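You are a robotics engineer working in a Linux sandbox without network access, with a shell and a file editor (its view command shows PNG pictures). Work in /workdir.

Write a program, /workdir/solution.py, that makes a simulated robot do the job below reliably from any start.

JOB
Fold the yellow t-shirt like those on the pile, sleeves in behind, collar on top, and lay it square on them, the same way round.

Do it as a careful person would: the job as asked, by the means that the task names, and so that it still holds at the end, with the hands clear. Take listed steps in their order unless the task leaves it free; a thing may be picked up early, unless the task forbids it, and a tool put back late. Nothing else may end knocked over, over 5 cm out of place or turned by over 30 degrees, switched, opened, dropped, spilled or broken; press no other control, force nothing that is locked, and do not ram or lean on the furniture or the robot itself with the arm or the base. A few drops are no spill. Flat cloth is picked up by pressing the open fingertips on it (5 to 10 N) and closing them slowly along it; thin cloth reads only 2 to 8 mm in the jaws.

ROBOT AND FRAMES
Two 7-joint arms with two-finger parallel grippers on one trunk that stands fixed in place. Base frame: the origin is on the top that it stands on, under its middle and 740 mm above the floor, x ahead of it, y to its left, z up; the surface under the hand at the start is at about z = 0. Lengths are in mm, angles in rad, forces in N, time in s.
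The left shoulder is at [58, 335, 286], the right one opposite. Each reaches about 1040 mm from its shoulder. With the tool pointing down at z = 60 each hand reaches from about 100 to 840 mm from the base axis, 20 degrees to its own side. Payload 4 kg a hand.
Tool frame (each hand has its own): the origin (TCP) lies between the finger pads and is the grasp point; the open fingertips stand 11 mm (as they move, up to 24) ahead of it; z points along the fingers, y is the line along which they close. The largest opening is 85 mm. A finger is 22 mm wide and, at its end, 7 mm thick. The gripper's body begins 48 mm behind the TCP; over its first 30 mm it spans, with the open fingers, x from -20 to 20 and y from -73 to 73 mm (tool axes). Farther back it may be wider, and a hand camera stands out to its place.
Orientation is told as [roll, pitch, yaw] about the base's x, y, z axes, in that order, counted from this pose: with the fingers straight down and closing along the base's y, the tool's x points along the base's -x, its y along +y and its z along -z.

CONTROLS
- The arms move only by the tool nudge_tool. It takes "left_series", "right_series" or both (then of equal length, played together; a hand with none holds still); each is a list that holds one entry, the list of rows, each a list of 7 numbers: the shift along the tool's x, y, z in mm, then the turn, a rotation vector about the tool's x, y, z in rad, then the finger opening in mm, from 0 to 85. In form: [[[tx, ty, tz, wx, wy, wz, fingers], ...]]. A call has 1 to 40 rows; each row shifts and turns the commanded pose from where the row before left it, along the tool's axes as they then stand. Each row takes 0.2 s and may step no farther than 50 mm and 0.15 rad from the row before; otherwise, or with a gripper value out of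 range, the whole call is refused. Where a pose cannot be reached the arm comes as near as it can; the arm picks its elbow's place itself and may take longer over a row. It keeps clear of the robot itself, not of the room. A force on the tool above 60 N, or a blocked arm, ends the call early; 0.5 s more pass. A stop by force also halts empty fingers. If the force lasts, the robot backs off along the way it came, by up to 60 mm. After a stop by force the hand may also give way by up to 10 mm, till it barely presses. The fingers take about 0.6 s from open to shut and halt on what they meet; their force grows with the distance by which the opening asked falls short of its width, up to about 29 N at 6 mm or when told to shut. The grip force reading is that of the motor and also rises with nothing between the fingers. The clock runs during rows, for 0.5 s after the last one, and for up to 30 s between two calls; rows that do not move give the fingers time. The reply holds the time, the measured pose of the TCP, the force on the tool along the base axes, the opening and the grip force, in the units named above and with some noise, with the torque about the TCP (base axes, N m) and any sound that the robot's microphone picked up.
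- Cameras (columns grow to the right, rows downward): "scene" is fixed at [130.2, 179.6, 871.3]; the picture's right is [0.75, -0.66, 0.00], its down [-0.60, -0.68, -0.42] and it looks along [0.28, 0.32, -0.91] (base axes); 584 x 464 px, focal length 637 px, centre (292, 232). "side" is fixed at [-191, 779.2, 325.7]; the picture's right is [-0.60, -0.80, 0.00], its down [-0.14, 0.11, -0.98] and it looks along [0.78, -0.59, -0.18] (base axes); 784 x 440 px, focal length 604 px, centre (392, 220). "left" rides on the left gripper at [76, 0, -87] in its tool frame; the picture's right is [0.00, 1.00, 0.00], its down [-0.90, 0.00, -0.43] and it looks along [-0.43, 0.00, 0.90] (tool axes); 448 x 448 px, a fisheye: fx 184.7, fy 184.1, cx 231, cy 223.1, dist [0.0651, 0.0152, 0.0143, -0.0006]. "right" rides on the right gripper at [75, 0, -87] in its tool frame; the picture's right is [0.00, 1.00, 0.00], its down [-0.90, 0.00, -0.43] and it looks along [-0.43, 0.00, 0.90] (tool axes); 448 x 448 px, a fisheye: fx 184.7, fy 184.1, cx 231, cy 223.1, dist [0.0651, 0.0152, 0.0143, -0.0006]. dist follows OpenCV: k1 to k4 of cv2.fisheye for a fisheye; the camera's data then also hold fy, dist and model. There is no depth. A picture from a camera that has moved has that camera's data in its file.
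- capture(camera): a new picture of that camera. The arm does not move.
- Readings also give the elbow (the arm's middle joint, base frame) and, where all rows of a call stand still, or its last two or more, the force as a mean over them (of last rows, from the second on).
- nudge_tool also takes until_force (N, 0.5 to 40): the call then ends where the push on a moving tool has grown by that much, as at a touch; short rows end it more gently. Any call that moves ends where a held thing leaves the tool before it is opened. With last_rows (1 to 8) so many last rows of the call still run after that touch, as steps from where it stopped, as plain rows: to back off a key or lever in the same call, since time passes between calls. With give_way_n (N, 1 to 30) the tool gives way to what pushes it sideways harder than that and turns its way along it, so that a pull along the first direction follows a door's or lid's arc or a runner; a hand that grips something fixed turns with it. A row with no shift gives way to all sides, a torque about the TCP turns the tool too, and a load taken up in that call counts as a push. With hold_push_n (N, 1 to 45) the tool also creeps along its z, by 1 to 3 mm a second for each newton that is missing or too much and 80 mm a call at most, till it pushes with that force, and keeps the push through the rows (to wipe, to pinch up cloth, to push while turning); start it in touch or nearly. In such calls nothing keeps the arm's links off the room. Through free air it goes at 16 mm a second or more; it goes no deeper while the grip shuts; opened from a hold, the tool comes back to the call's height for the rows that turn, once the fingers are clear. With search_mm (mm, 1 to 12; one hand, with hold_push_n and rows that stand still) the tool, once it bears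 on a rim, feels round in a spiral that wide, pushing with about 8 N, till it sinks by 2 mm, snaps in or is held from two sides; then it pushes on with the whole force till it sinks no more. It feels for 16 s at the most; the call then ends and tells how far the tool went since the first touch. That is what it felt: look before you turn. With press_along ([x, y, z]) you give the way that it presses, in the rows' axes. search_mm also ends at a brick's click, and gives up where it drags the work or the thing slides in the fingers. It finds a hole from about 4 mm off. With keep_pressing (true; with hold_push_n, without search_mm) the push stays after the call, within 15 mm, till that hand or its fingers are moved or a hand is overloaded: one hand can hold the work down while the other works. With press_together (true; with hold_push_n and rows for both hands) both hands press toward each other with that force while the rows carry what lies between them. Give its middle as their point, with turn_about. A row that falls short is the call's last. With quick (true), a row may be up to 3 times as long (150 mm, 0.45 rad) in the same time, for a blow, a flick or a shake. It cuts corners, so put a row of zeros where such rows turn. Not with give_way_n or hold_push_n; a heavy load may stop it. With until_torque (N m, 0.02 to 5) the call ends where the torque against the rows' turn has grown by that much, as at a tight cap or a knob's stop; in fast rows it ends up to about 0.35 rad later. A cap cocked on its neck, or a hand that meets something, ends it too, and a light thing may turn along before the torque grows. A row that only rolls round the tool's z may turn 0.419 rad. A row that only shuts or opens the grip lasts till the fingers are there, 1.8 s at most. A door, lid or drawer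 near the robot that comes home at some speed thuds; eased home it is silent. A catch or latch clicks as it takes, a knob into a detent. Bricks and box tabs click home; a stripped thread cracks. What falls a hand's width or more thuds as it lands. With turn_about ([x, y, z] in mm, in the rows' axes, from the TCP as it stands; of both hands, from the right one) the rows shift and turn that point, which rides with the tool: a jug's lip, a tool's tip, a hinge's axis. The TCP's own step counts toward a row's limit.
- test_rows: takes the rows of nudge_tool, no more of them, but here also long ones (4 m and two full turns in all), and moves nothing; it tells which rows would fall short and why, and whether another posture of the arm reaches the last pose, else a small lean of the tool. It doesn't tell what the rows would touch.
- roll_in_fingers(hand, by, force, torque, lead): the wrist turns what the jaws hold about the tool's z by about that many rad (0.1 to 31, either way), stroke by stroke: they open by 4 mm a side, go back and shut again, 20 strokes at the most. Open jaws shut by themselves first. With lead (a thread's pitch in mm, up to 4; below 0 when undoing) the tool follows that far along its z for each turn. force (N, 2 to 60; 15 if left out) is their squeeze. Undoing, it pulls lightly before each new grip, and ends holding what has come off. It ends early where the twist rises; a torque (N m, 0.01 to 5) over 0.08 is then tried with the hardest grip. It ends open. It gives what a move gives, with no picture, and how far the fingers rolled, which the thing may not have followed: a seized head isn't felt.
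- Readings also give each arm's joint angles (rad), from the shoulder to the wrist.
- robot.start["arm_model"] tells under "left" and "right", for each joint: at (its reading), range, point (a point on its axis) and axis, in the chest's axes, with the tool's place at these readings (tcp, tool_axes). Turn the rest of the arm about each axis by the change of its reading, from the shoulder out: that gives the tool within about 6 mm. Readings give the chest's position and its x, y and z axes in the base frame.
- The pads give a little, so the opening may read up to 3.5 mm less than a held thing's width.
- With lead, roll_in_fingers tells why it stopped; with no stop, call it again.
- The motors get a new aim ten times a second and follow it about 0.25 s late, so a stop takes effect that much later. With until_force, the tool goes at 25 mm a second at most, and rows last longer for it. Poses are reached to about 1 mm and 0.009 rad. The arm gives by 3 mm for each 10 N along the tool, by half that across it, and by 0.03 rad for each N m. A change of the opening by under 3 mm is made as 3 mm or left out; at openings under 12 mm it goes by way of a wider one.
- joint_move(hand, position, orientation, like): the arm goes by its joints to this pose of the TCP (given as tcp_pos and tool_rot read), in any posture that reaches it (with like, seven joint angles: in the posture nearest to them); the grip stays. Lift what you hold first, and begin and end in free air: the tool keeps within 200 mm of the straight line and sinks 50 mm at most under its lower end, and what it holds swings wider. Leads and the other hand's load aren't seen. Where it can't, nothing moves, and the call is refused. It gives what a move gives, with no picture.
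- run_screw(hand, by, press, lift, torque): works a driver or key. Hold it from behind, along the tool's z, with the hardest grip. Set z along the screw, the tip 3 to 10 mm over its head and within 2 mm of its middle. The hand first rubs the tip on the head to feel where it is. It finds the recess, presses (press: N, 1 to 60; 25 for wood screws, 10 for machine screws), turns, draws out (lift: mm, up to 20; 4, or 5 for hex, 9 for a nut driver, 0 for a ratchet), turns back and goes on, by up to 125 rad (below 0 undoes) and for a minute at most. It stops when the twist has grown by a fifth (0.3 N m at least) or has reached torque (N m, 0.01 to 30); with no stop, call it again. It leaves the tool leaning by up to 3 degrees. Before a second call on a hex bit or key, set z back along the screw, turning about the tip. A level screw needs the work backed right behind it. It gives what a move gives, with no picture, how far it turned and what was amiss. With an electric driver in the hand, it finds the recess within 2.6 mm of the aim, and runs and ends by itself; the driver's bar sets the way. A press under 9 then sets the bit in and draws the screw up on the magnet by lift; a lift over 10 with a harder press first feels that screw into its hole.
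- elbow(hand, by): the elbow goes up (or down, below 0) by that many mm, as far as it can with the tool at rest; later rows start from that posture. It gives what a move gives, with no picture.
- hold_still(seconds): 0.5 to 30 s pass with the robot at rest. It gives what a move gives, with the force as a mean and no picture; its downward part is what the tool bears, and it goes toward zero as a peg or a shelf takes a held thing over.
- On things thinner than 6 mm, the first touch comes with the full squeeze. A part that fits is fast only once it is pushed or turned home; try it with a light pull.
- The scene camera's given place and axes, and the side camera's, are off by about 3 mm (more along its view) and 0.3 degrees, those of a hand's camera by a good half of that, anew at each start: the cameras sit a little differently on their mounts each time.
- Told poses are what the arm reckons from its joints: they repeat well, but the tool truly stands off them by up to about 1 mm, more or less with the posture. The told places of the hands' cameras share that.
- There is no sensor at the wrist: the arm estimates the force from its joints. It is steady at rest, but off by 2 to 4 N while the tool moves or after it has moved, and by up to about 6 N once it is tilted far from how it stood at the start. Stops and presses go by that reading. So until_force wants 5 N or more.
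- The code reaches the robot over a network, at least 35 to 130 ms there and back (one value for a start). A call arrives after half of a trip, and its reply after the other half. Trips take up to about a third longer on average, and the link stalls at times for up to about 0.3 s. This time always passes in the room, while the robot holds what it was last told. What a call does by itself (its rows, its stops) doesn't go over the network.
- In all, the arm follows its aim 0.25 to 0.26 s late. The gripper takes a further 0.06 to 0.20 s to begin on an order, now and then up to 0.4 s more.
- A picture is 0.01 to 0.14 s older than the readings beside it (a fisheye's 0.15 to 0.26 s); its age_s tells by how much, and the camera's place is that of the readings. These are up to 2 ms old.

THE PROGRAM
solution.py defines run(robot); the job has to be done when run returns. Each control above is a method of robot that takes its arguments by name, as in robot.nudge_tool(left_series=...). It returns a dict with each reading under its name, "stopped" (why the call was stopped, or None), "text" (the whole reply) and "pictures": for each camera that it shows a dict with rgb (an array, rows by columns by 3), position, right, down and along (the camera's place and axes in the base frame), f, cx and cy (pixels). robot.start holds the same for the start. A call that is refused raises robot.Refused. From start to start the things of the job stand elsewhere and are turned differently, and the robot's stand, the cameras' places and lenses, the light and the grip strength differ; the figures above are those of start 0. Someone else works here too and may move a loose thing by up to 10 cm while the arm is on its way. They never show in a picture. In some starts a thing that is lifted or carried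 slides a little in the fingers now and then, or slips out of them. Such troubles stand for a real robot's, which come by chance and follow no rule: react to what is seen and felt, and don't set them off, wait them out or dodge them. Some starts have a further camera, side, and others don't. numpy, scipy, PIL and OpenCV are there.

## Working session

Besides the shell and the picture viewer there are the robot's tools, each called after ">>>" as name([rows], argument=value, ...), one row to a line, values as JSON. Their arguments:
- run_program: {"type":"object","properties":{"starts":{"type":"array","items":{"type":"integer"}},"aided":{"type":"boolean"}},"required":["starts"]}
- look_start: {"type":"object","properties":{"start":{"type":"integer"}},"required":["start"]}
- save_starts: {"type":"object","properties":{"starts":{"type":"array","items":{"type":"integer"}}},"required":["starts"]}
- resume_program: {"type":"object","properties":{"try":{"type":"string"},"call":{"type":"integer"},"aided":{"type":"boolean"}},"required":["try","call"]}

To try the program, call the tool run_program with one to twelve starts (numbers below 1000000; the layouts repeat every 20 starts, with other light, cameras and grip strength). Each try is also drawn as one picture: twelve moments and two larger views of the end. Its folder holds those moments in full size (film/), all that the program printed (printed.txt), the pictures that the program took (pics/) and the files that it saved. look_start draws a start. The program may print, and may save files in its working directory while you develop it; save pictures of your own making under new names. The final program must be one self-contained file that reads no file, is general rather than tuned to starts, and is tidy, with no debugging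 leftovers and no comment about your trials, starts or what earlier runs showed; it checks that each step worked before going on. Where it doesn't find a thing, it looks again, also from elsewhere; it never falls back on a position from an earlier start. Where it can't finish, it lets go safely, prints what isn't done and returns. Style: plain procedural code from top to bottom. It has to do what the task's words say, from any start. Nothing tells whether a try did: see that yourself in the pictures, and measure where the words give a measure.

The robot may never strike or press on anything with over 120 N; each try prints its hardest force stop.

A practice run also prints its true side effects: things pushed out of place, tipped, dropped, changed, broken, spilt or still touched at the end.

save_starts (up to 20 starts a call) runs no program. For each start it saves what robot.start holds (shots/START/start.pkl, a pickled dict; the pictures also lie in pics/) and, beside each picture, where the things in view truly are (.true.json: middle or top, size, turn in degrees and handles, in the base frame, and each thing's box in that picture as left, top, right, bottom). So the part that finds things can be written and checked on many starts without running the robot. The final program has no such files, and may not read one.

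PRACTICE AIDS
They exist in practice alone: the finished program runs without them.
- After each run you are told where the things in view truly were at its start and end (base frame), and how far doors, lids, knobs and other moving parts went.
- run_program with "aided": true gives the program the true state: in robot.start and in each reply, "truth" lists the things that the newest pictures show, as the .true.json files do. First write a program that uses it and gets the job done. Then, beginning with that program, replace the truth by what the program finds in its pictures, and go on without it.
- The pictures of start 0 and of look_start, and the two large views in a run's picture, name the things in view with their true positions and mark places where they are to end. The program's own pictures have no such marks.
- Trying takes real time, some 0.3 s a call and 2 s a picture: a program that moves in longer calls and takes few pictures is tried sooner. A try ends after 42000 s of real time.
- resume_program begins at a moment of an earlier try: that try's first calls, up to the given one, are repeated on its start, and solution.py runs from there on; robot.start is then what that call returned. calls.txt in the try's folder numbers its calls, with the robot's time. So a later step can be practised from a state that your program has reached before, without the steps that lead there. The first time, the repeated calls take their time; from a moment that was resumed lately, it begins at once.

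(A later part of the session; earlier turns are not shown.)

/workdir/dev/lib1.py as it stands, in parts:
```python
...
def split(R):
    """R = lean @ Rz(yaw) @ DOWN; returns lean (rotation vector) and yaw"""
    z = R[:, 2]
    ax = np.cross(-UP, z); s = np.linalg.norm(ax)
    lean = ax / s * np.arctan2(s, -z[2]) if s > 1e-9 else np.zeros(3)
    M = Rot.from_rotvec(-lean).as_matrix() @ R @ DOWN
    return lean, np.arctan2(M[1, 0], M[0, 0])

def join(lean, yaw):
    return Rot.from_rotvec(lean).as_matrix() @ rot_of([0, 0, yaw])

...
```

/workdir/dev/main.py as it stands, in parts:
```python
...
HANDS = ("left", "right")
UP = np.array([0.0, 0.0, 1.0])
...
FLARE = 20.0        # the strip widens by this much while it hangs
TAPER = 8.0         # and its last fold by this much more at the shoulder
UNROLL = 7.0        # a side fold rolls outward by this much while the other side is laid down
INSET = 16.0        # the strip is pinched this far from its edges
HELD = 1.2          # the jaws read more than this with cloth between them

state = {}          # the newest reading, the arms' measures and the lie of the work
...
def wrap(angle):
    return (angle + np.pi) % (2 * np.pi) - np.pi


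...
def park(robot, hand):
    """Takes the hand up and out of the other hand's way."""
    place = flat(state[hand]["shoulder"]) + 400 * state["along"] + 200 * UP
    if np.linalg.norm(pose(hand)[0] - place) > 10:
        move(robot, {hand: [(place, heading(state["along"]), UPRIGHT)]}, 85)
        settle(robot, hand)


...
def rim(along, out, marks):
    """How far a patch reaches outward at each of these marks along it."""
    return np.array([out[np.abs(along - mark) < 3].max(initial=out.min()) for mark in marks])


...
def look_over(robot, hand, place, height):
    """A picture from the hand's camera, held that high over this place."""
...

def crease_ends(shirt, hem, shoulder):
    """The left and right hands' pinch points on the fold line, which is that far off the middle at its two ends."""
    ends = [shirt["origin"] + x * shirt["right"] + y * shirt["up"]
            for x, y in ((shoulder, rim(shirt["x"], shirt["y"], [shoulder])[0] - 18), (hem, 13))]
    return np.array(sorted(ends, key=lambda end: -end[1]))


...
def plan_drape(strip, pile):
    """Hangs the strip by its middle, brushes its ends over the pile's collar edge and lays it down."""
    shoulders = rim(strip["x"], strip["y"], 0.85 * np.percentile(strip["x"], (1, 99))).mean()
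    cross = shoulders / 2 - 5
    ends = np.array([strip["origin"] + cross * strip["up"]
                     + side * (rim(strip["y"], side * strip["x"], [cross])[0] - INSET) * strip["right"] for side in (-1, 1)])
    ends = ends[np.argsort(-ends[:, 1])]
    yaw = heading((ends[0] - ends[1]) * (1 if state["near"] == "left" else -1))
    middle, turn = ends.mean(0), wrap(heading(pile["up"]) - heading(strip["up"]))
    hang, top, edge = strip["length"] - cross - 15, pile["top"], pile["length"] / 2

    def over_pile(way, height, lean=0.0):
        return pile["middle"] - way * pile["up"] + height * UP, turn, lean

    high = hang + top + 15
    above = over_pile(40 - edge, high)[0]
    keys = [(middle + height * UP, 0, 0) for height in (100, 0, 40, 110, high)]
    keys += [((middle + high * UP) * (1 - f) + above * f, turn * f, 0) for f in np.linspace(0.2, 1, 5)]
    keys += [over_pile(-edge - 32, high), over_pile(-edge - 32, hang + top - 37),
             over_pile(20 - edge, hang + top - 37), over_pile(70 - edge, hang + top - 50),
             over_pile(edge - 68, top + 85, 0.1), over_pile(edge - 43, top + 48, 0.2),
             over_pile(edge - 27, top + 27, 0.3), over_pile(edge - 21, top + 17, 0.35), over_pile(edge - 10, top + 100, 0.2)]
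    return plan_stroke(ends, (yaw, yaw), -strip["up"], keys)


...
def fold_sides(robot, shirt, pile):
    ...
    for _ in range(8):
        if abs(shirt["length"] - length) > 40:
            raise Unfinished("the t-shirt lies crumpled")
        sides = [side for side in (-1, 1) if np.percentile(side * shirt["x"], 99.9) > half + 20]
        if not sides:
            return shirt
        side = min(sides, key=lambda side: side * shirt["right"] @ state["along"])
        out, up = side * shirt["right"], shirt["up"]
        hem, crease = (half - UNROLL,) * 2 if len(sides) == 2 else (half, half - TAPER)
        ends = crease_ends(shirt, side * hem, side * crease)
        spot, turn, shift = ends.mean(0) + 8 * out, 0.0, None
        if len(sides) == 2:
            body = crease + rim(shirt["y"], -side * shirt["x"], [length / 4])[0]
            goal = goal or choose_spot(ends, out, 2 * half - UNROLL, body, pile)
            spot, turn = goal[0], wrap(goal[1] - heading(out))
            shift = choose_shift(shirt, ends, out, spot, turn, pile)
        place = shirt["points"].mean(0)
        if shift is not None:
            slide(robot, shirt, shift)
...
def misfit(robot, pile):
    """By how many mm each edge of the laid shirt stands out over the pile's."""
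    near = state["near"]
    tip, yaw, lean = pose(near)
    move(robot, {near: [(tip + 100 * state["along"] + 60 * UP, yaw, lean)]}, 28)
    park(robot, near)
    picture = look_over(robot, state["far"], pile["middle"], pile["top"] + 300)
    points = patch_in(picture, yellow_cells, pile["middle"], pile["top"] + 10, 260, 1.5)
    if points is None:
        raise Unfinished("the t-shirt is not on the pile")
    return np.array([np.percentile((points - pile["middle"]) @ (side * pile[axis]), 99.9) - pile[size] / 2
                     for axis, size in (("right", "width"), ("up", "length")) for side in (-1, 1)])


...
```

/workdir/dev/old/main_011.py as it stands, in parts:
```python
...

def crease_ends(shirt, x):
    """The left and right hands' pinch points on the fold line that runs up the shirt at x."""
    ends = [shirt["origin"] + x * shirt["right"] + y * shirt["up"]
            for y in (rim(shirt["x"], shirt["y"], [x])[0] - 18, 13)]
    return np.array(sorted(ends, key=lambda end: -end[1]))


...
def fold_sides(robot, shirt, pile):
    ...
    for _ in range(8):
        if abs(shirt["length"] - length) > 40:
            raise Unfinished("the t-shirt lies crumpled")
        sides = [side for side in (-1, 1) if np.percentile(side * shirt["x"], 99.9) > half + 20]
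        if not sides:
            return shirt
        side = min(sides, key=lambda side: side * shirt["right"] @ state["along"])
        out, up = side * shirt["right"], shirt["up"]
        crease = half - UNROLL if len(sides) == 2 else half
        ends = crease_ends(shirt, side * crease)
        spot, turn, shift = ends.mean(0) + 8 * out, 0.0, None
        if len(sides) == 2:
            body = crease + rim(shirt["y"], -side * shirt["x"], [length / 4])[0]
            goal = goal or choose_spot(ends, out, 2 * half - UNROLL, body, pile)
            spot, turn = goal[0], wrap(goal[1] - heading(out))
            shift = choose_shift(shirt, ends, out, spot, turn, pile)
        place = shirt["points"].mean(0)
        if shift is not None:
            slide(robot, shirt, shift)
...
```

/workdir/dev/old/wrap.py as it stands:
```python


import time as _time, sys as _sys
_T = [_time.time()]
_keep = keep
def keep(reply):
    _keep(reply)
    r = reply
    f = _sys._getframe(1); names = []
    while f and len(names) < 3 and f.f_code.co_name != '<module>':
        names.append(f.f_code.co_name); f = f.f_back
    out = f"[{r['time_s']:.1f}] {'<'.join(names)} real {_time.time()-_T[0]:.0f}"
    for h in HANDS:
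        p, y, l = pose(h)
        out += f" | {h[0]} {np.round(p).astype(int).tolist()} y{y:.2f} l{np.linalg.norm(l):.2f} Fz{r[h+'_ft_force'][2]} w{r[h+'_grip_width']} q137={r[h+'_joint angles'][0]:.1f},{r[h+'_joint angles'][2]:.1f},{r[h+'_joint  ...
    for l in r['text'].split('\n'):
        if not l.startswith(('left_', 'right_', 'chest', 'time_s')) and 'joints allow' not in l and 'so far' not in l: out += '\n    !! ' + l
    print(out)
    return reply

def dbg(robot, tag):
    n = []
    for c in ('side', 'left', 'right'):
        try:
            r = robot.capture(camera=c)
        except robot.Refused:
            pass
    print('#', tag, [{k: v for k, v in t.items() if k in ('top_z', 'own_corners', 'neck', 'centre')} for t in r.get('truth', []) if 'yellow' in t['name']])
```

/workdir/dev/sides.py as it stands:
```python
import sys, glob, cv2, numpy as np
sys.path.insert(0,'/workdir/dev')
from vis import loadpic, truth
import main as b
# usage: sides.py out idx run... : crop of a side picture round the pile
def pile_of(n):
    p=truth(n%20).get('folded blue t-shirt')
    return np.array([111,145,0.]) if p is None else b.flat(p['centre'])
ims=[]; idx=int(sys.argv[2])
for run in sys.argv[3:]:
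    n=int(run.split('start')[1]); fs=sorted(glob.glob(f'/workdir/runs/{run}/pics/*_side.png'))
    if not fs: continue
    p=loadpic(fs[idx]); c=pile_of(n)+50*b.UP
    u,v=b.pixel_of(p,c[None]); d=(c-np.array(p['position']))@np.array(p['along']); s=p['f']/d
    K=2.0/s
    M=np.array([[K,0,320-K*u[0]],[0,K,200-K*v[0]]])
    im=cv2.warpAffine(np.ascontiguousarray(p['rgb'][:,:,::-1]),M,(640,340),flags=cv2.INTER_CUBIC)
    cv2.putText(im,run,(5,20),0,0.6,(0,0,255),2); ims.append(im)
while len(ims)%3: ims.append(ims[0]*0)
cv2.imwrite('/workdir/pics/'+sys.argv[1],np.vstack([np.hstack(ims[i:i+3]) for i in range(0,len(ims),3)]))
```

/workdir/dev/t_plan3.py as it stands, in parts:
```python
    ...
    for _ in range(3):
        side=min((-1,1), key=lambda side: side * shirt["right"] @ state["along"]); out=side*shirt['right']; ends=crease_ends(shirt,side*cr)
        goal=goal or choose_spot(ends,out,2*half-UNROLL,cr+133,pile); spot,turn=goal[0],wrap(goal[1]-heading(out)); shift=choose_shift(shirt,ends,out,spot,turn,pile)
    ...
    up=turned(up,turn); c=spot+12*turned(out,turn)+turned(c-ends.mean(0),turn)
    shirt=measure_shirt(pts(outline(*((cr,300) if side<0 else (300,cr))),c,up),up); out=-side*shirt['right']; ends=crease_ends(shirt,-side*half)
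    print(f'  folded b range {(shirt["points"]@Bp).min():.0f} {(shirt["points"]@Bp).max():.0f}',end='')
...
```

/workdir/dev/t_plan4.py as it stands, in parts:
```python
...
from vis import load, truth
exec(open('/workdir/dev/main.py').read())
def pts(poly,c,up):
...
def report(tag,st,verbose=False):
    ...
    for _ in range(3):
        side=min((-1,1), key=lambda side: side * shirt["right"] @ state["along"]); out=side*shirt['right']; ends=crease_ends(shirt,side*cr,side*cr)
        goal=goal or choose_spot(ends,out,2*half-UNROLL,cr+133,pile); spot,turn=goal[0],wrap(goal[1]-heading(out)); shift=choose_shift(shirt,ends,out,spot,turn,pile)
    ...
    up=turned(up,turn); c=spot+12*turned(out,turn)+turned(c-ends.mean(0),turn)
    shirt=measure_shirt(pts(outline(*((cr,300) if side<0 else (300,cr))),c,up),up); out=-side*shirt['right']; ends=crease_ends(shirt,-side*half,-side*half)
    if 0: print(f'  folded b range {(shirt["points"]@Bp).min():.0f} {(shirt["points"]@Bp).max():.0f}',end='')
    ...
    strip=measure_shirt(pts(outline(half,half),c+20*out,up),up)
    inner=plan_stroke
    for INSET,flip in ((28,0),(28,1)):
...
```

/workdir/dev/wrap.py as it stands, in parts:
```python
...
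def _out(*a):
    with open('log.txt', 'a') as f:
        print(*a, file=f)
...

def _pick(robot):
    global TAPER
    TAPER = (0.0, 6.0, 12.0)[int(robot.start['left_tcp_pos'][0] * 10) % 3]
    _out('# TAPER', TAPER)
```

```bash
cd /workdir && python3 - <<'EOF'
s=open('dev/main.py').read()
s=s.replace('''TAPER = 8.0         # and its last fold by this much more at the shoulder
''','')
s=s.replace('''def crease_ends(shirt, hem, shoulder):
    """The left and right hands' pinch points on the fold line, which is that far off the middle at its two ends."""
    ends = [shirt["origin"] + x * shirt["right"] + y * shirt["up"]
            for x, y in ((shoulder, rim(shirt["x"], shirt["y"], [shoulder])[0] - 18), (hem, 13))]
''','''def crease_ends(shirt, x):
    """The left and right hands' pinch points on the fold line that runs up the shirt at x."""
    ends = [shirt["origin"] + x * shirt["right"] + y * shirt["up"]
            for y in (rim(shirt["x"], shirt["y"], [x])[0] - 18, 13)]
''')
s=s.replace('''        hem, crease = (half - UNROLL,) * 2 if len(sides) == 2 else (half, half - TAPER)
        ends = crease_ends(shirt, side * hem, side * crease)
''','''        crease = half - UNROLL if len(sides) == 2 else half
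        ends = crease_ends(shirt, side * crease)
''')
s=s.replace("UNROLL = 7.0 ","UNROLL = 9.0 ")
s=s.replace('''INSET = 16.0        # the strip is pinched this far from its edges
''','''INSETS = (16, 16)   # the strip is pinched this far from its first and its last side fold
''')
s=s.replace('''    ends = np.array([strip["origin"] + cross * strip["up"]
                     + side * (rim(strip["y"], side * strip["x"], [cross])[0] - INSET) * strip["right"] for side in (-1, 1)])
    ends = ends[np.argsort(-ends[:, 1])]
''','''    sides = sorted((-1, 1), key=lambda side: side * strip["right"] @ state["along"])
    ends = np.array([strip["origin"] + cross * strip["up"]
                     + side * (rim(strip["y"], side * strip["x"], [cross])[0] - inset) * strip["right"]
                     for side, inset in zip(sides, INSETS)])
    offset = (INSETS[0] - INSETS[1]) / 2 * sides[1] * pile["right"]
    ends = ends[np.argsort(-ends[:, 1])]
''')
s=s.replace('''        return pile["middle"] - way * pile["up"] + height * UP, turn, lean''','''        return pile["middle"] + offset - way * pile["up"] + height * UP, turn, lean''')
s=s.replace('''    park(robot, near)
    picture = look_over(robot, state["far"], pile["middle"], pile["top"] + 300)''','''    for hand in (near, state["far"], near):
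        park(robot, hand)
    picture = look_over(robot, state["far"], pile["middle"], pile["top"] + 300)''')
open('dev/main.py','w').write(s)
w=open('dev/wrap.py').read()
w=w[:w.index('def _pick')]+'''def _pick(robot):
    global INSETS
    n = int(_os.getcwd().split('start')[-1])
    INSETS = ((24, 24), (16, 34), (32, 32))[n // 20 % 3]
    _out('# PAR', INSETS)
'''
open('dev/wrap.py','w').write(w)
t=open('dev/t_plan4.py').read()
t=t.replace("crease_ends(shirt,side*cr,side*cr)","crease_ends(shirt,side*cr)").replace("crease_ends(shirt,-side*half,-side*half)","crease_ends(shirt,-side*half)")
t=t[:t.index("    inner=plan_stroke")]+"""    for INSETS in ((24,24),(16,34),(32,32)):
        st=plan_drape(strip,pile); e=[(st[h][-2][0]-pile['middle'])@pile['right'] for h in HANDS]; report(f'{i} {INSETS} {np.round(e)}',st)
"""
open('dev/t_plan4.py','w').write(t)
EOF
python3 dev/t_plan4.py 15 19 0 13 | cut -c1-220; cat dev/main.py dev/wrap.py > solution.py
```

```text
  15 (24, 24) [ 48. -48.]: hands 8 arms 55 | reach 55 arm 116 post 180 side 0.25>0.26 fw 0.30 tw 1.7 | reach 16 arm 55 post 23 side -0.28>-0.28 fw 0.28 tw 0.7
  15 (16, 34) [ 56. -38.]: hands 8 arms 58 | reach 54 arm 117 post 172 side 0.28>0.27 fw 0.38 tw 1.7 | reach 15 arm 57 post 21 side -0.28>-0.26 fw 0.23 tw 0.7
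  15 (32, 32) [ 40. -40.]: hands 8 arms 59 | reach 54 arm 118 post 174 side 0.32>0.31 fw 0.38 tw 1.7 | reach 15 arm 58 post 20 side -0.33>-0.30 fw 0.21 tw 0.7
  19 (24, 24) [-48.  48.]: hands 8 arms 46 | reach 15 arm 32 post 233 side 0.27>0.26 fw -0.33 tw 1.4 | reach 69 arm 46 post 20 side -0.26>-0.22 fw 0.14 tw 0.7
  19 (16, 34) [-38.  56.]: hands 8 arms 47 | reach 14 arm 34 post 224 side 0.31>0.29 fw -0.33 tw 1.4 | reach 70 arm 46 post 20 side -0.25>-0.18 fw 0.15 tw 0.7
  19 (32, 32) [-40.  40.]: hands 8 arms 44 | reach 15 arm 33 post 226 side 0.34>0.33 fw -0.32 tw 1.4 | reach 75 arm 43 post 20 side -0.31>-0.24 fw 0.14 tw 0.7
  0 (24, 24) [-48.  48.]: hands 8 arms 34 | reach 15 arm 19 post 249 side 0.36>0.43 fw -0.30 tw 1.1 | reach 48 arm 20 post 20 side -0.18>-0.13 fw -0.03 tw 0.9
  0 (16, 34) [-38.  56.]: hands 8 arms 34 | reach 15 arm 19 post 240 side 0.40>0.47 fw -0.30 tw 1.1 | reach 48 arm 20 post 20 side -0.16>-0.10 fw -0.02 tw 0.9
  0 (32, 32) [-40.  40.]: hands 8 arms 31 | reach 15 arm 19 post 243 side 0.43>0.53 fw -0.25 tw 1.1 | reach 54 arm 20 post 20 side -0.23>-0.16 fw -0.04 tw 0.9
  13 (24, 24) [ 48. -48.]: hands 8 arms 51 | reach 108 arm 173 post 185 side 0.30>0.33 fw 0.36 tw 1.6 | reach 15 arm 50 post 67 side -0.24>-0.21 fw 0.29 tw 0.7
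  13 (16, 34) [ 56. -38.]: hands 8 arms 55 | reach 109 arm 173 post 178 side 0.31>0.35 fw 0.37 tw 1.7 | reach 15 arm 54 post 66 side -0.24>-0.21 fw 0.33 tw 0.7
  13 (32, 32) [ 40. -40.]: hands 8 arms 59 | reach 98 arm 172 post 180 side 0.36>0.36 fw 0.46 tw 1.6 | reach 15 arm 58 post 58 side -0.29>-0.21 fw 0.22 tw 0.7
```

>>> run_program(starts=[75,95,115,79,99,119,60,80,100,73,93,113], aided=true)

```text
start 75: the program ran to its end; ended at 151 s after 94 calls; force stops 0; side effects: none; picture: runs/013_start75/film.png
truly, at the start (base frame, mm): yellow t-shirt middle [457.0, -314.0, 2.0], its own corners (two of the hem, then the upper outer ends) [[679.0, -270.0, 2.0], [480.0, -89.0, 4.0], [244.0, -238.0, 3.0], [553.0, -519.0, 3.0]], the middle of its top edge [349.0, -433.0, 2.0], 100% lying open; folded blue t-shirt middle [224.0, -10.0, 30.0], turned 126.0 degrees; folded green t-shirt middle [215.0, -12.0, 10.0], turned 123.0 degrees
truly, at the end (base frame, mm): yellow t-shirt middle [228.0, -6.0, 53.0], its own corners (two of the hem, then the upper outer ends) [[189.0, -77.0, 52.0], [156.0, -28.0, 50.0], [215.0, -56.0, 53.0], [167.0, -7.0, 58.0]], the middle of its top edge [152.0, -54.0, 45.0], 29% lying open; folded blue t-shirt middle [224.0, -10.0, 30.0], turned 126.0 degrees; folded green t-shirt middle [215.0, -12.0, 10.0], turned 123.0 degrees
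The t-shirt lies folded on the pile; its edges are within 6 mm of the pile's.

start 95: the program ran to its end; ended at 160 s after 94 calls; force stops 0; side effects: none; picture: runs/013_start95/film.png
truly, at the start (base frame, mm): yellow t-shirt middle [457.0, -314.0, 2.0], its own corners (two of the hem, then the upper outer ends) [[679.0, -270.0, 2.0], [480.0, -89.0, 4.0], [244.0, -238.0, 3.0], [553.0, -519.0, 3.0]], the middle of its top edge [349.0, -433.0, 2.0], 100% lying open; folded blue t-shirt middle [224.0, -10.0, 30.0], turned 126.0 degrees; folded green t-shirt middle [215.0, -12.0, 10.0], turned 123.0 degrees
truly, at the end (base frame, mm): yellow t-shirt middle [227.0, -7.0, 52.0], its own corners (two of the hem, then the upper outer ends) [[187.0, -73.0, 50.0], [131.0, -2.0, 45.0], [202.0, -59.0, 49.0], [174.0, -7.0, 55.0]], the middle of its top edge [157.0, -60.0, 42.0], 29% lying open; folded blue t-shirt middle [224.0, -10.0, 30.0], turned 126.0 degrees; folded green t-shirt middle [215.0, -12.0, 10.0], turned 123.0 degrees
The t-shirt lies folded on the pile; its edges are within 7 mm of the pile's.

start 115: the program ran to its end; ended at 154 s after 93 calls; force stops 0; side effects: none; picture: runs/013_start115/film.png
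truly, at the start (base frame, mm): yellow t-shirt middle [457.0, -314.0, 2.0], its own corners (two of the hem, then the upper outer ends) [[679.0, -270.0, 2.0], [480.0, -89.0, 4.0], [244.0, -238.0, 3.0], [553.0, -519.0, 3.0]], the middle of its top edge [349.0, -433.0, 2.0], 100% lying open; folded blue t-shirt middle [224.0, -10.0, 30.0], turned 126.0 degrees; folded green t-shirt middle [215.0, -12.0, 10.0], turned 123.0 degrees
truly, at the end (base frame, mm): yellow t-shirt middle [227.0, -9.0, 53.0], its own corners (two of the hem, then the upper outer ends) [[192.0, -79.0, 55.0], [155.0, -33.0, 53.0], [187.0, -63.0, 47.0], [173.0, -12.0, 60.0]], the middle of its top edge [160.0, -65.0, 43.0], 29% lying open; folded blue t-shirt middle [224.0, -10.0, 30.0], turned 126.0 degrees; folded green t-shirt middle [215.0, -12.0, 10.0], turned 123.0 degrees
The t-shirt lies folded on the pile; its edges are within 6 mm of the pile's.

start 79: the program ran to its end; ended at 174 s after 102 calls; force stops 0; side effects: none; picture: runs/013_start79/film.png
truly, at the start (base frame, mm): yellow t-shirt middle [432.0, 447.0, 2.0], its own corners (two of the hem, then the upper outer ends) [[391.0, 669.0, 2.0], [207.0, 473.0, 4.0], [353.0, 234.0, 3.0], [639.0, 539.0, 3.0]], the middle of its top edge [549.0, 336.0, 2.0], 100% lying open; folded blue t-shirt middle [199.0, 165.0, 30.0], turned -119.0 degrees; folded green t-shirt middle [213.0, 168.0, 10.0], turned -122.0 degrees
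truly, at the end (base frame, mm): yellow t-shirt middle [190.0, 167.0, 52.0], its own corners (two of the hem, then the upper outer ends) [[282.0, 192.0, 55.0], [242.0, 102.0, 49.0], [225.0, 127.0, 53.0], [256.0, 161.0, 47.0]], the middle of its top edge [262.0, 114.0, 42.0], 31% lying open; folded blue t-shirt middle [199.0, 165.0, 30.0], turned -119.0 degrees; folded green t-shirt middle [213.0, 168.0, 10.0], turned -122.0 degrees
The t-shirt lies folded on the pile; its edges are within 11 mm of the pile's.

start 99: the program ran to its end; ended at 202 s after 114 calls; force stops 0; side effects: none; picture: runs/013_start99/film.png
truly, at the start (base frame, mm): yellow t-shirt middle [432.0, 447.0, 2.0], its own corners (two of the hem, then the upper outer ends) [[391.0, 669.0, 2.0], [207.0, 473.0, 4.0], [353.0, 234.0, 3.0], [639.0, 539.0, 3.0]], the middle of its top edge [549.0, 336.0, 2.0], 100% lying open; folded blue t-shirt middle [199.0, 165.0, 30.0], turned -119.0 degrees; folded green t-shirt middle [213.0, 168.0, 10.0], turned -122.0 degrees
truly, at the end (base frame, mm): yellow t-shirt middle [191.0, 173.0, 53.0], its own corners (two of the hem, then the upper outer ends) [[273.0, 176.0, 52.0], [226.0, 80.0, 45.0], [240.0, 156.0, 47.0], [213.0, 128.0, 51.0]], the middle of its top edge [276.0, 136.0, 42.0], 30% lying open; folded blue t-shirt middle [199.0, 165.0, 30.0], turned -119.0 degrees; folded green t-shirt middle [213.0, 168.0, 10.0], turned -122.0 degrees
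The t-shirt lies folded on the pile; its edges are within 7 mm of the pile's.

start 119: the program ran to its end; ended at 173 s after 102 calls; force stops 0; side effects: none; picture: runs/013_start119/film.png
truly, at the start (base frame, mm): yellow t-shirt middle [432.0, 446.0, 2.0], its own corners (two of the hem, then the upper outer ends) [[391.0, 669.0, 2.0], [207.0, 473.0, 4.0], [353.0, 234.0, 3.0], [639.0, 539.0, 3.0]], the middle of its top edge [549.0, 336.0, 2.0], 100% lying open; folded blue t-shirt middle [199.0, 165.0, 30.0], turned -119.0 degrees; folded green t-shirt middle [213.0, 168.0, 10.0], turned -122.0 degrees
truly, at the end (base frame, mm): yellow t-shirt middle [194.0, 168.0, 52.0], its own corners (two of the hem, then the upper outer ends) [[286.0, 177.0, 52.0], [248.0, 103.0, 49.0], [256.0, 173.0, 48.0], [207.0, 120.0, 54.0]], the middle of its top edge [274.0, 128.0, 46.0], 29% lying open; folded blue t-shirt middle [199.0, 165.0, 30.0], turned -119.0 degrees; folded green t-shirt middle [213.0, 168.0, 10.0], turned -122.0 degrees
The t-shirt lies folded on the pile; its edges are within 6 mm of the pile's.

start 60: the program ran to its end; ended at 176 s after 109 calls; force stops 0; side effects: none; picture: runs/013_start60/film.png
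truly, at the start (base frame, mm): yellow t-shirt middle [484.0, 409.0, 2.0], its own corners (two of the hem, then the upper outer ends) [[426.0, 627.0, 2.0], [258.0, 417.0, 4.0], [422.0, 191.0, 3.0], [683.0, 517.0, 3.0]], the middle of its top edge [610.0, 308.0, 2.0], 100% lying open; folded blue t-shirt middle [147.0, 190.0, 30.0], turned -140.0 degrees; folded green t-shirt middle [152.0, 183.0, 10.0], turned -143.0 degrees
truly, at the end (base frame, mm): yellow t-shirt middle [147.0, 200.0, 52.0], its own corners (two of the hem, then the upper outer ends) [[248.0, 195.0, 41.0], [167.0, 126.0, 49.0], [172.0, 161.0, 47.0], [191.0, 153.0, 45.0]], the middle of its top edge [201.0, 127.0, 42.0], 30% lying open; folded blue t-shirt middle [147.0, 190.0, 30.0], turned -140.0 degrees; folded green t-shirt middle [152.0, 183.0, 10.0], turned -143.0 degrees
The t-shirt lies folded on the pile; its edges are within 21 mm of the pile's.

start 80: the program ran to its end; ended at 169 s after 102 calls; force stops 0; side effects: none; picture: runs/013_start80/film.png
truly, at the start (base frame, mm): yellow t-shirt middle [484.0, 409.0, 2.0], its own corners (two of the hem, then the upper outer ends) [[426.0, 627.0, 2.0], [258.0, 417.0, 4.0], [422.0, 191.0, 3.0], [683.0, 517.0, 3.0]], the middle of its top edge [610.0, 308.0, 2.0], 100% lying open; folded blue t-shirt middle [147.0, 190.0, 30.0], turned -140.0 degrees; folded green t-shirt middle [152.0, 183.0, 10.0], turned -143.0 degrees
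truly, at the end (base frame, mm): yellow t-shirt middle [141.0, 195.0, 52.0], its own corners (two of the hem, then the upper outer ends) [[250.0, 198.0, 48.0], [165.0, 113.0, 49.0], [190.0, 175.0, 45.0], [145.0, 144.0, 55.0]], the middle of its top edge [202.0, 126.0, 42.0], 31% lying open; folded blue t-shirt middle [147.0, 190.0, 30.0], turned -140.0 degrees; folded green t-shirt middle [152.0, 183.0, 10.0], turned -143.0 degrees
The t-shirt lies folded on the pile; its edges are within 11 mm of the pile's.

start 100: the program ran to its end; ended at 180 s after 102 calls; force stops 0; side effects: none; picture: runs/013_start100/film.png
truly, at the start (base frame, mm): yellow t-shirt middle [484.0, 409.0, 2.0], its own corners (two of the hem, then the upper outer ends) [[426.0, 627.0, 2.0], [258.0, 417.0, 4.0], [422.0, 191.0, 3.0], [683.0, 517.0, 3.0]], the middle of its top edge [610.0, 308.0, 2.0], 100% lying open; folded blue t-shirt middle [147.0, 190.0, 30.0], turned -140.0 degrees; folded green t-shirt middle [152.0, 183.0, 10.0], turned -143.0 degrees
truly, at the end (base frame, mm): yellow t-shirt middle [138.0, 197.0, 52.0], its own corners (two of the hem, then the upper outer ends) [[219.0, 174.0, 49.0], [158.0, 127.0, 48.0], [196.0, 166.0, 47.0], [140.0, 144.0, 55.0]], the middle of its top edge [199.0, 126.0, 42.0], 30% lying open; folded blue t-shirt middle [147.0, 190.0, 30.0], turned -140.0 degrees; folded green t-shirt middle [152.0, 183.0, 10.0], turned -143.0 degrees
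The t-shirt lies folded on the pile; its edges are within 10 mm of the pile's.

start 73: the program ran to its end; ended at 166 s after 100 calls; force stops 0; side effects: none; picture: runs/013_start73/film.png
truly, at the start (base frame, mm): yellow t-shirt middle [457.0, -274.0, 2.0], its own corners (two of the hem, then the upper outer ends) [[682.0, -251.0, 2.0], [501.0, -52.0, 4.0], [252.0, -178.0, 3.0], [533.0, -487.0, 3.0]], the middle of its top edge [338.0, -382.0, 2.0], 100% lying open; folded blue t-shirt middle [250.0, 57.0, 30.0], turned 132.0 degrees; folded green t-shirt middle [244.0, 51.0, 10.0], turned 130.0 degrees
truly, at the end (base frame, mm): yellow t-shirt middle [253.0, 58.0, 52.0], its own corners (two of the hem, then the upper outer ends) [[240.0, -36.0, 49.0], [173.0, 43.0, 51.0], [240.0, 14.0, 45.0], [202.0, 19.0, 48.0]], the middle of its top edge [182.0, 3.0, 41.0], 30% lying open; folded blue t-shirt middle [250.0, 57.0, 30.0], turned 132.0 degrees; folded green t-shirt middle [244.0, 51.0, 10.0], turned 130.0 degrees
The t-shirt lies folded on the pile; its edges are within 14 mm of the pile's.

start 93: the program ran to its end; ended at 170 s after 102 calls; force stops 0; side effects: none; picture: runs/013_start93/film.png
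truly, at the start (base frame, mm): yellow t-shirt middle [457.0, -274.0, 2.0], its own corners (two of the hem, then the upper outer ends) [[682.0, -251.0, 2.0], [501.0, -52.0, 4.0], [252.0, -178.0, 3.0], [532.0, -488.0, 3.0]], the middle of its top edge [338.0, -382.0, 2.0], 100% lying open; folded blue t-shirt middle [250.0, 57.0, 30.0], turned 132.0 degrees; folded green t-shirt middle [244.0, 51.0, 10.0], turned 130.0 degrees
truly, at the end (base frame, mm): yellow t-shirt middle [258.0, 58.0, 52.0], its own corners (two of the hem, then the upper outer ends) [[229.0, -11.0, 48.0], [174.0, 39.0, 53.0], [249.0, 1.0, 51.0], [204.0, 48.0, 57.0]], the middle of its top edge [190.0, -4.0, 42.0], 29% lying open; folded blue t-shirt middle [250.0, 57.0, 30.0], turned 132.0 degrees; folded green t-shirt middle [244.0, 51.0, 10.0], turned 130.0 degrees
The t-shirt lies folded on the pile; its edges are within 7 mm of the pile's.

start 113: the program ran to its end; ended at 162 s after 94 calls; force stops 0; side effects: none; picture: runs/013_start113/film.png
truly, at the start (base frame, mm): yellow t-shirt middle [457.0, -274.0, 2.0], its own corners (two of the hem, then the upper outer ends) [[682.0, -251.0, 2.0], [501.0, -52.0, 4.0], [252.0, -178.0, 3.0], [532.0, -488.0, 3.0]], the middle of its top edge [338.0, -382.0, 2.0], 100% lying open; folded blue t-shirt middle [250.0, 57.0, 30.0], turned 132.0 degrees; folded green t-shirt middle [244.0, 51.0, 10.0], turned 130.0 degrees
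truly, at the end (base frame, mm): yellow t-shirt middle [255.0, 60.0, 53.0], its own corners (two of the hem, then the upper outer ends) [[232.0, -23.0, 49.0], [184.0, 31.0, 45.0], [254.0, -3.0, 50.0], [199.0, 41.0, 54.0]], the middle of its top edge [181.0, 8.0, 42.0], 29% lying open; folded blue t-shirt middle [250.0, 57.0, 30.0], turned 132.0 degrees; folded green t-shirt middle [244.0, 51.0, 10.0], turned 130.0 degrees
The t-shirt lies folded on the pile; its edges are within 6 mm of the pile's.
```

```bash
cd /workdir; python3 dev/true_outline.py f.png 013_start{75,79,60,73,95,99,80,93,115,119,100,113}; for n in 75 79 60 73 95 99 80 93 115 119 100 113; do f=runs/013_start$n/log.txt; echo $n $(grep '^# look_at_shirt' $f | tail -1 | sed 's/.*len/len/') $(grep '^# take_hold' $f | tail -1 | cut -c12-) $(grep '^# follow' $f | tail -1 | sed 's/.*17,//'); done; grep '!!' runs/013_start*/log.txt | cut -c1-220; grep '^#' runs/013_start99/log.txt
```

```text
_start75 (24, 24) L [67 74 74 80 81] R [74 78 82 83 85] | L-0 R+3 T+8 B+0 166x186 top 73 mid [1, -6] neck [7, 84] own [[-34, 68], [25, 66], [-32, 34], [36, 44]]
_start79 (24, 24) L [75 79 89 96 86] R [82 82 84 87 88] | L+15 R+7 T+5 B+1 185x183 top 72 mid [3, -9] neck [14, 80] own [[-64, 60], [34, 68], [21, 41], [-24, 52]]
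_start60 (24, 24) L [ 73  81  92 104 104] R [69 72 74 70 66] | L+26 R-8 T+5 B+5 181x188 top 73 mid [-6, -8] neck [-1, 83] own [[-81, 61], [26, 62], [-1, 38], [-10, 57]]
_start73 (24, 24) L [72 79 84 92 98] R [71 73 76 79 80] | L+16 R-1 T+11 B-1 178x188 top 77 mid [-1, -3] neck [5, 87] own [[-62, 70], [41, 67], [-25, 36], [4, 61]]
_start95 (16, 34) L [73 79 83 86 87] R [69 67 74 81 87] | L+5 R+5 T+7 B-3 174x183 top 72 mid [1, -4] neck [-1, 84] own [[-29, 67], [61, 71], [-27, 47], [32, 39]]
_start99 (16, 34) L [73 80 85 92 91] R [70 74 79 84 69] | L+11 R+3 T+7 B+7 178x192 top 73 mid [-3, -11] neck [-12, 81] own [[-45, 59], [61, 65], [-12, 40], [26, 30]]
_start80 (16, 34) L [67 79 89 96 87] R [77 75 76 84 84] | L+16 R+3 T+9 B+1 182x188 top 74 mid [1, -8] neck [-1, 84] own [[-84, 60], [36, 71], [-23, 39], [31, 34]]
_start93 (16, 34) L [76 80 85 91 92] R [66 65 70 74 75] | L+11 R-7 T+7 B+2 167x188 top 72 mid [-5, -7] neck [-5, 85] own [[-36, 61], [37, 69], [-41, 38], [24, 40]]
start115 (32, 32) L [69 76 80 84 87] R [65 68 77 82 85] | L+6 R+3 T+9 B-5 172x183 top 72 mid [-1, -3] neck [-7, 84] own [[-37, 66], [22, 69], [-21, 61], [28, 42]]
start119 (32, 32) L [69 78 82 84 85] R [72 72 77 81 83] | L+4 R+2 T+9 B-3 168x184 top 72 mid [0, -6] neck [-4, 84] own [[-53, 70], [30, 73], [-35, 46], [35, 29]]
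start100 (32, 32) L [69 74 81 84 85] R [74 77 84 90 92] | L+3 R+10 T+2 B+9 177x189 top 72 mid [2, -11] neck [1, 82] own [[-45, 59], [32, 55], [-22, 50], [35, 31]]
start113 (32, 32) L [70 79 80 87 90] R [64 68 74 78 79] | L+9 R-2 T+7 B-1 169x184 top 75 mid [-1, -6] neck [10, 84] own [[-47, 67], [25, 66], [-47, 37], [22, 49]]
75 len 347 L [75. 75. 74.] R [70. 69. 68.] max 76 70 (True, [7.3, 7.7]) [7.3, 7.3])
79 len 352 L [82. 86. 84.] R [67. 71. 68.] max 86 71 (True, [6.0, 8.0]) [4.8, 7.6])
60 len 345 L [70. 72. 76.] R [73. 73. 66.] max 76 74 (True, [5.9, 6.7]) [5.3, 6.7])
73 len 347 L [70. 71. 71.] R [72. 75. 73.] max 72 76 (True, [5.9, 7.3]) [5.9, 6.3])
95 len 348 L [63. 68. 72.] R [70. 74. 74.] max 73 75 (True, [7.2, 7.7]) [6.7, 7.2])
99 len 348 L [69. 67. 72.] R [79. 76. 69.] max 73 80 (True, [8.0, 7.2]) [7.6, 6.8])
80 len 346 L [67. 68. 74.] R [81. 78. 72.] max 74 82 (True, [6.7, 6.3]) [6.3, 6.1])
93 len 349 L [67. 69. 69.] R [73. 76. 78.] max 71 79 (True, [7.9, 7.9]) [7.9, 7.7])
115 len 348 L [65. 67. 69.] R [74. 76. 74.] max 70 77 (True, [6.8, 7.6]) [6.5, 7.6])
119 len 349 L [71. 72. 76.] R [75. 73. 68.] max 76 75 (True, [7.9, 7.6]) [7.2, 6.8])
100 len 348 L [70. 70. 72.] R [75. 75. 72.] max 72 76 (True, [7.6, 7.6]) [7.6, 6.8])
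113 len 349 L [63. 65. 73.] R [73. 73. 71.] max 73 74 (True, [6.9, 6.0]) [6.9, 4.8])
runs/013_start100/log.txt:    !! [158] left hand out of reach, approached as far as the arm can: row 8 (row 8: the arm would meet the other arm; short by 12.0 mm and 0.035 rad)
runs/013_start60/log.txt:    !! [154] left hand out of reach, approached as far as the arm can: row 5 (row 5: the arm would meet the other arm; short by 33.0 mm and 0.07 rad)
# cwd /workdir/runs/013_start99 ['scene', 'right', 'left', 'side']
# PAR (16, 34)
# look_at_pile middle [198. 168.] dir -119.0 size 167 179 top 41
# look_at_shirt origin [301. 571.] up -43.4 len 346 L [131. 131. 153.] R [131. 131. 152.] max 210 210
# choose_shift [ 32. -96.   0.]
# look_at_shirt origin [318. 519.] up -43.3 len 347 L [132. 132. 151.] R [130. 129. 150.] max 211 209
# choose_shift [  8. -32.   0.]
# look_at_shirt origin [320. 513.] up -43.3 len 347 L [131. 132. 152.] R [130. 130. 153.] max 211 209
# choose_shift [ 16. -40.   0.]
# look_at_shirt origin [335. 474.] up -43.4 len 346 L [132. 132. 152.] R [130. 129. 151.] max 210 209
# choose_shift None
# has_moved False
# take_hold (True, [4.8, 4.4])
# follow (True, 5, [4.4, 4.0])
# follow (True, 11, [4.4, 4.0])
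# look_at_shirt origin [323. 433.] up -64.2 len 348 L [129. 131. 153.] R [60. 62. 60.] max 211 62
# has_moved False
# take_hold (True, [4.0, 4.8])
# follow (True, 5, [4.0, 4.4])
# follow (True, 11, [4.0, 4.4])
# look_at_shirt origin [349. 445.] up -65.0 len 348 L [69. 67. 72.] R [79. 76. 69.] max 73 80
# look_at_pile middle [198. 169.] dir -119.0 size 167 179 top 41
# has_moved False
# take_hold (True, [8.0, 7.2])
# follow (True, 2, [7.6, 6.8])
# follow (True, 10, [7.6, 6.8])
# follow (True, 17, [7.6, 6.8])
# has_moved False
# misfit [7. 2. 5. 4.]
```

View /workdir/pics/f.png

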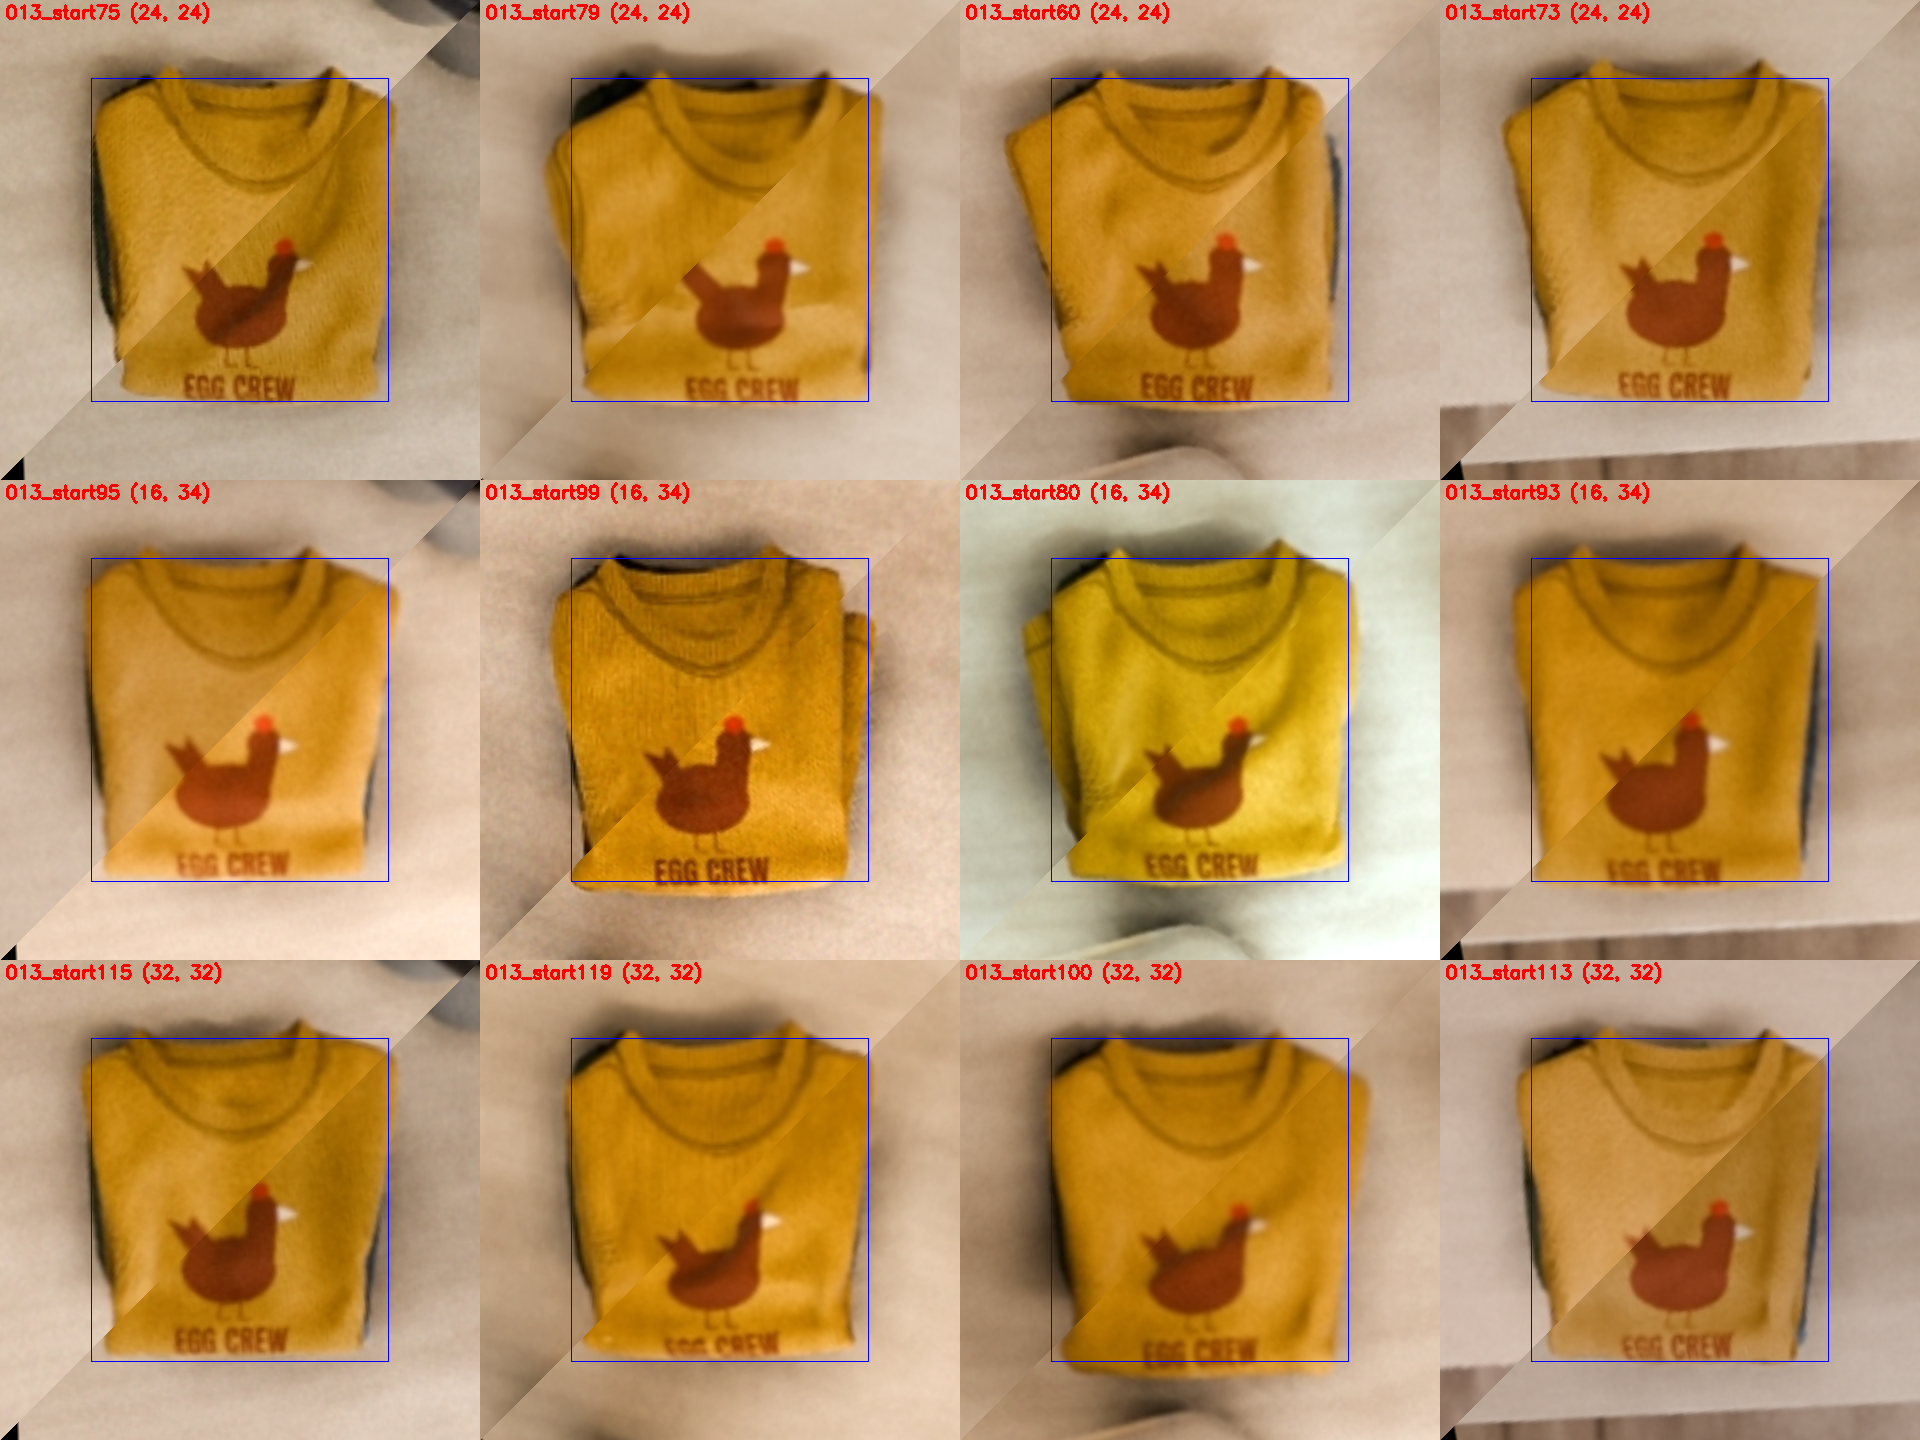

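```bash
cd /workdir && cat > dev/flaps.py <<'EOF'
import sys, json, numpy as np
for run in sys.argv[1:]:
    out=[]; tag=''
    for l in open(f'/workdir/runs/{run}/log.txt'):
        if l.startswith('# follow'): tag=l.split(',')[1].strip()
        if l.startswith('# misfit'): tag='end'
        if l.startswith('T '):
            for t in json.loads(l[2:]):
                if t['name'].startswith('yellow'):
                    c=np.array(t['own_corners']); out.append(f"{tag}: {np.linalg.norm(c[0]-c[1]):.0f}/{np.linalg.norm(c[2]-c[3]):.0f}")
    print(run[-8:],' | '.join(out[2:]))
EOF
python3 dev/flaps.py 013_start{75,79,60,73,95,99,80,93,115,119,100,113}; grep -v '^T ' runs/013_start100/log.txt | sed -n '/^# follow (True, 10/,$p' | head -14 | cut -c1-215;  python3 dev/sides.py s.png -1 013_start{115,119,100,113,75,93}
```

```text
_start75 5: 86/93 | 11: 45/98 | 2: 45/99 | 10: 59/68 | 17: 59/69 | end: 59/69 | end: 59/69
_start79 5: 102/96 | 11: 54/87 | 2: 68/87 | 10: 84/25 | 17: 99/48 | end: 99/46 | end: 99/46
_start60 5: 102/99 | 11: 51/96 | 2: 62/97 | 10: 94/36 | 17: 107/21 | end: 107/21 | end: 107/21
_start73 5: 100/95 | 11: 52/93 | 2: 57/93 | 10: 94/46 | 17: 104/39 | end: 104/38 | end: 104/38
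_start95 5: 103/112 | 11: 34/94 | 2: 41/95 | 10: 75/64 | 17: 91/60 | end: 91/59 | end: 91/59
_start99 5: 97/96 | 11: 45/96 | 2: 45/96 | 10: 90/58 | 17: 108/40 | end: 107/39 | end: 107/39
_start80 5: 99/96 | 11: 60/98 | 2: 65/97 | 10: 112/57 | 17: 118/56 | end: 120/56 | end: 120/56
_start93 5: 94/100 | 11: 37/96 | 2: 34/96 | 10: 70/67 | 17: 75/65 | end: 74/65 | end: 74/65
start115 5: 88/101 | 11: 30/99 | 2: 28/98 | 10: 57/55 | 17: 60/55 | end: 59/54 | end: 59/54
start119 5: 104/102 | 11: 52/100 | 2: 56/100 | 10: 79/72 | 17: 83/72 | end: 83/72 | end: 83/72
start100 5: 100/96 | 11: 44/95 | 2: 44/97 | 10: 70/61 | 17: 77/60 | end: 77/61 | end: 77/61
start113 5: 106/104 | 11: 34/99 | 2: 37/101 | 10: 66/69 | 17: 72/71 | end: 72/71 | end: 72/71
# follow (True, 10, [7.2, 6.8])
[148.1] move<follow<lay_on_pile real 1634 | l [131, 271, 56] y0.71 l0.59 Fz3.1 w7.6 q137=0.2,0.1,-0.4 | r [70, 218, 56] y0.71 l0.18 Fz2.8 w6.8 q137=1.8,0.3,-0.7
# follow (True, 17, [7.6, 6.8])
# has_moved False
[152.9] move<let_go<lay_on_pile real 1773 | l [123, 280, 138] y0.70 l0.63 Fz0.0 w28.3 q137=1.0,1.1,-0.3 | r [61, 227, 138] y0.70 l0.22 Fz0.4 w27.6 q137=1.8,0.4,-0.7
[154.1] move<misfit<do_job real 1774 | l [194, 351, 198] y0.71 l0.63 Fz-1.6 w28.3 q137=0.7,1.1,-0.2 | r [61, 227, 138] y0.70 l0.22 Fz0.8 w27.6 q137=1.8,0.4,-0.7
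[158.4] move<park<misfit real 1778 | l [334, 604, 200] y0.80 l0.03 Fz0.1 w85.2 q137=0.1,1.4,0.7 | r [62, 227, 138] y0.70 l0.22 Fz0.7 w27.6 q137=1.8,0.4,-0.7
    !! [158] left hand out of reach, approached as far as the arm can: row 8 (row 8: the arm would meet the other arm; short by 12.0 mm and 0.035 rad)
[161.1] move<park<misfit real 1780 | l [334, 604, 200] y0.80 l0.03 Fz0.1 w85.2 q137=0.1,1.4,0.7 | r [340, -44, 200] y0.80 l0.00 Fz1.3 w85.2 q137=1.1,0.4,0.2
[161.9] move<park<misfit real 1781 | l [340, 616, 200] y0.79 l0.00 Fz-0.1 w85.2 q137=0.1,1.4,0.7 | r [339, -43, 201] y0.80 l0.00 Fz1.3 w85.2 q137=1.1,0.4,0.1
[166.6] settle<park<misfit real 1785 | l [340, 616, 199] y0.79 l0.01 Fz-1.2 w85.2 q137=-0.9,-0.1,-0.0 | r [339, -43, 201] y0.80 l0.00 Fz1.4 w85.2 q137=1.1,0.4,0.1
[169.3] move<look_over<misfit real 1787 | l [340, 616, 200] y0.79 l0.01 Fz-1.2 w85.2 q137=-0.9,-0.1,-0.0 | r [133, 117, 228] y1.42 l0.01 Fz2.0 w85.2 q137=1.5,0.2,0.1
[170.4] look_over<misfit<do_job real 1788 | l [340, 616, 200] y0.79 l0.01 Fz-1.2 w85.2 q137=-0.9,-0.1,-0.0 | r [133, 117, 228] y1.42 l0.01 Fz2.1 w85.2 q137=1.5,0.2,0.1
# misfit [ 2.  8. 10.  2.]
```

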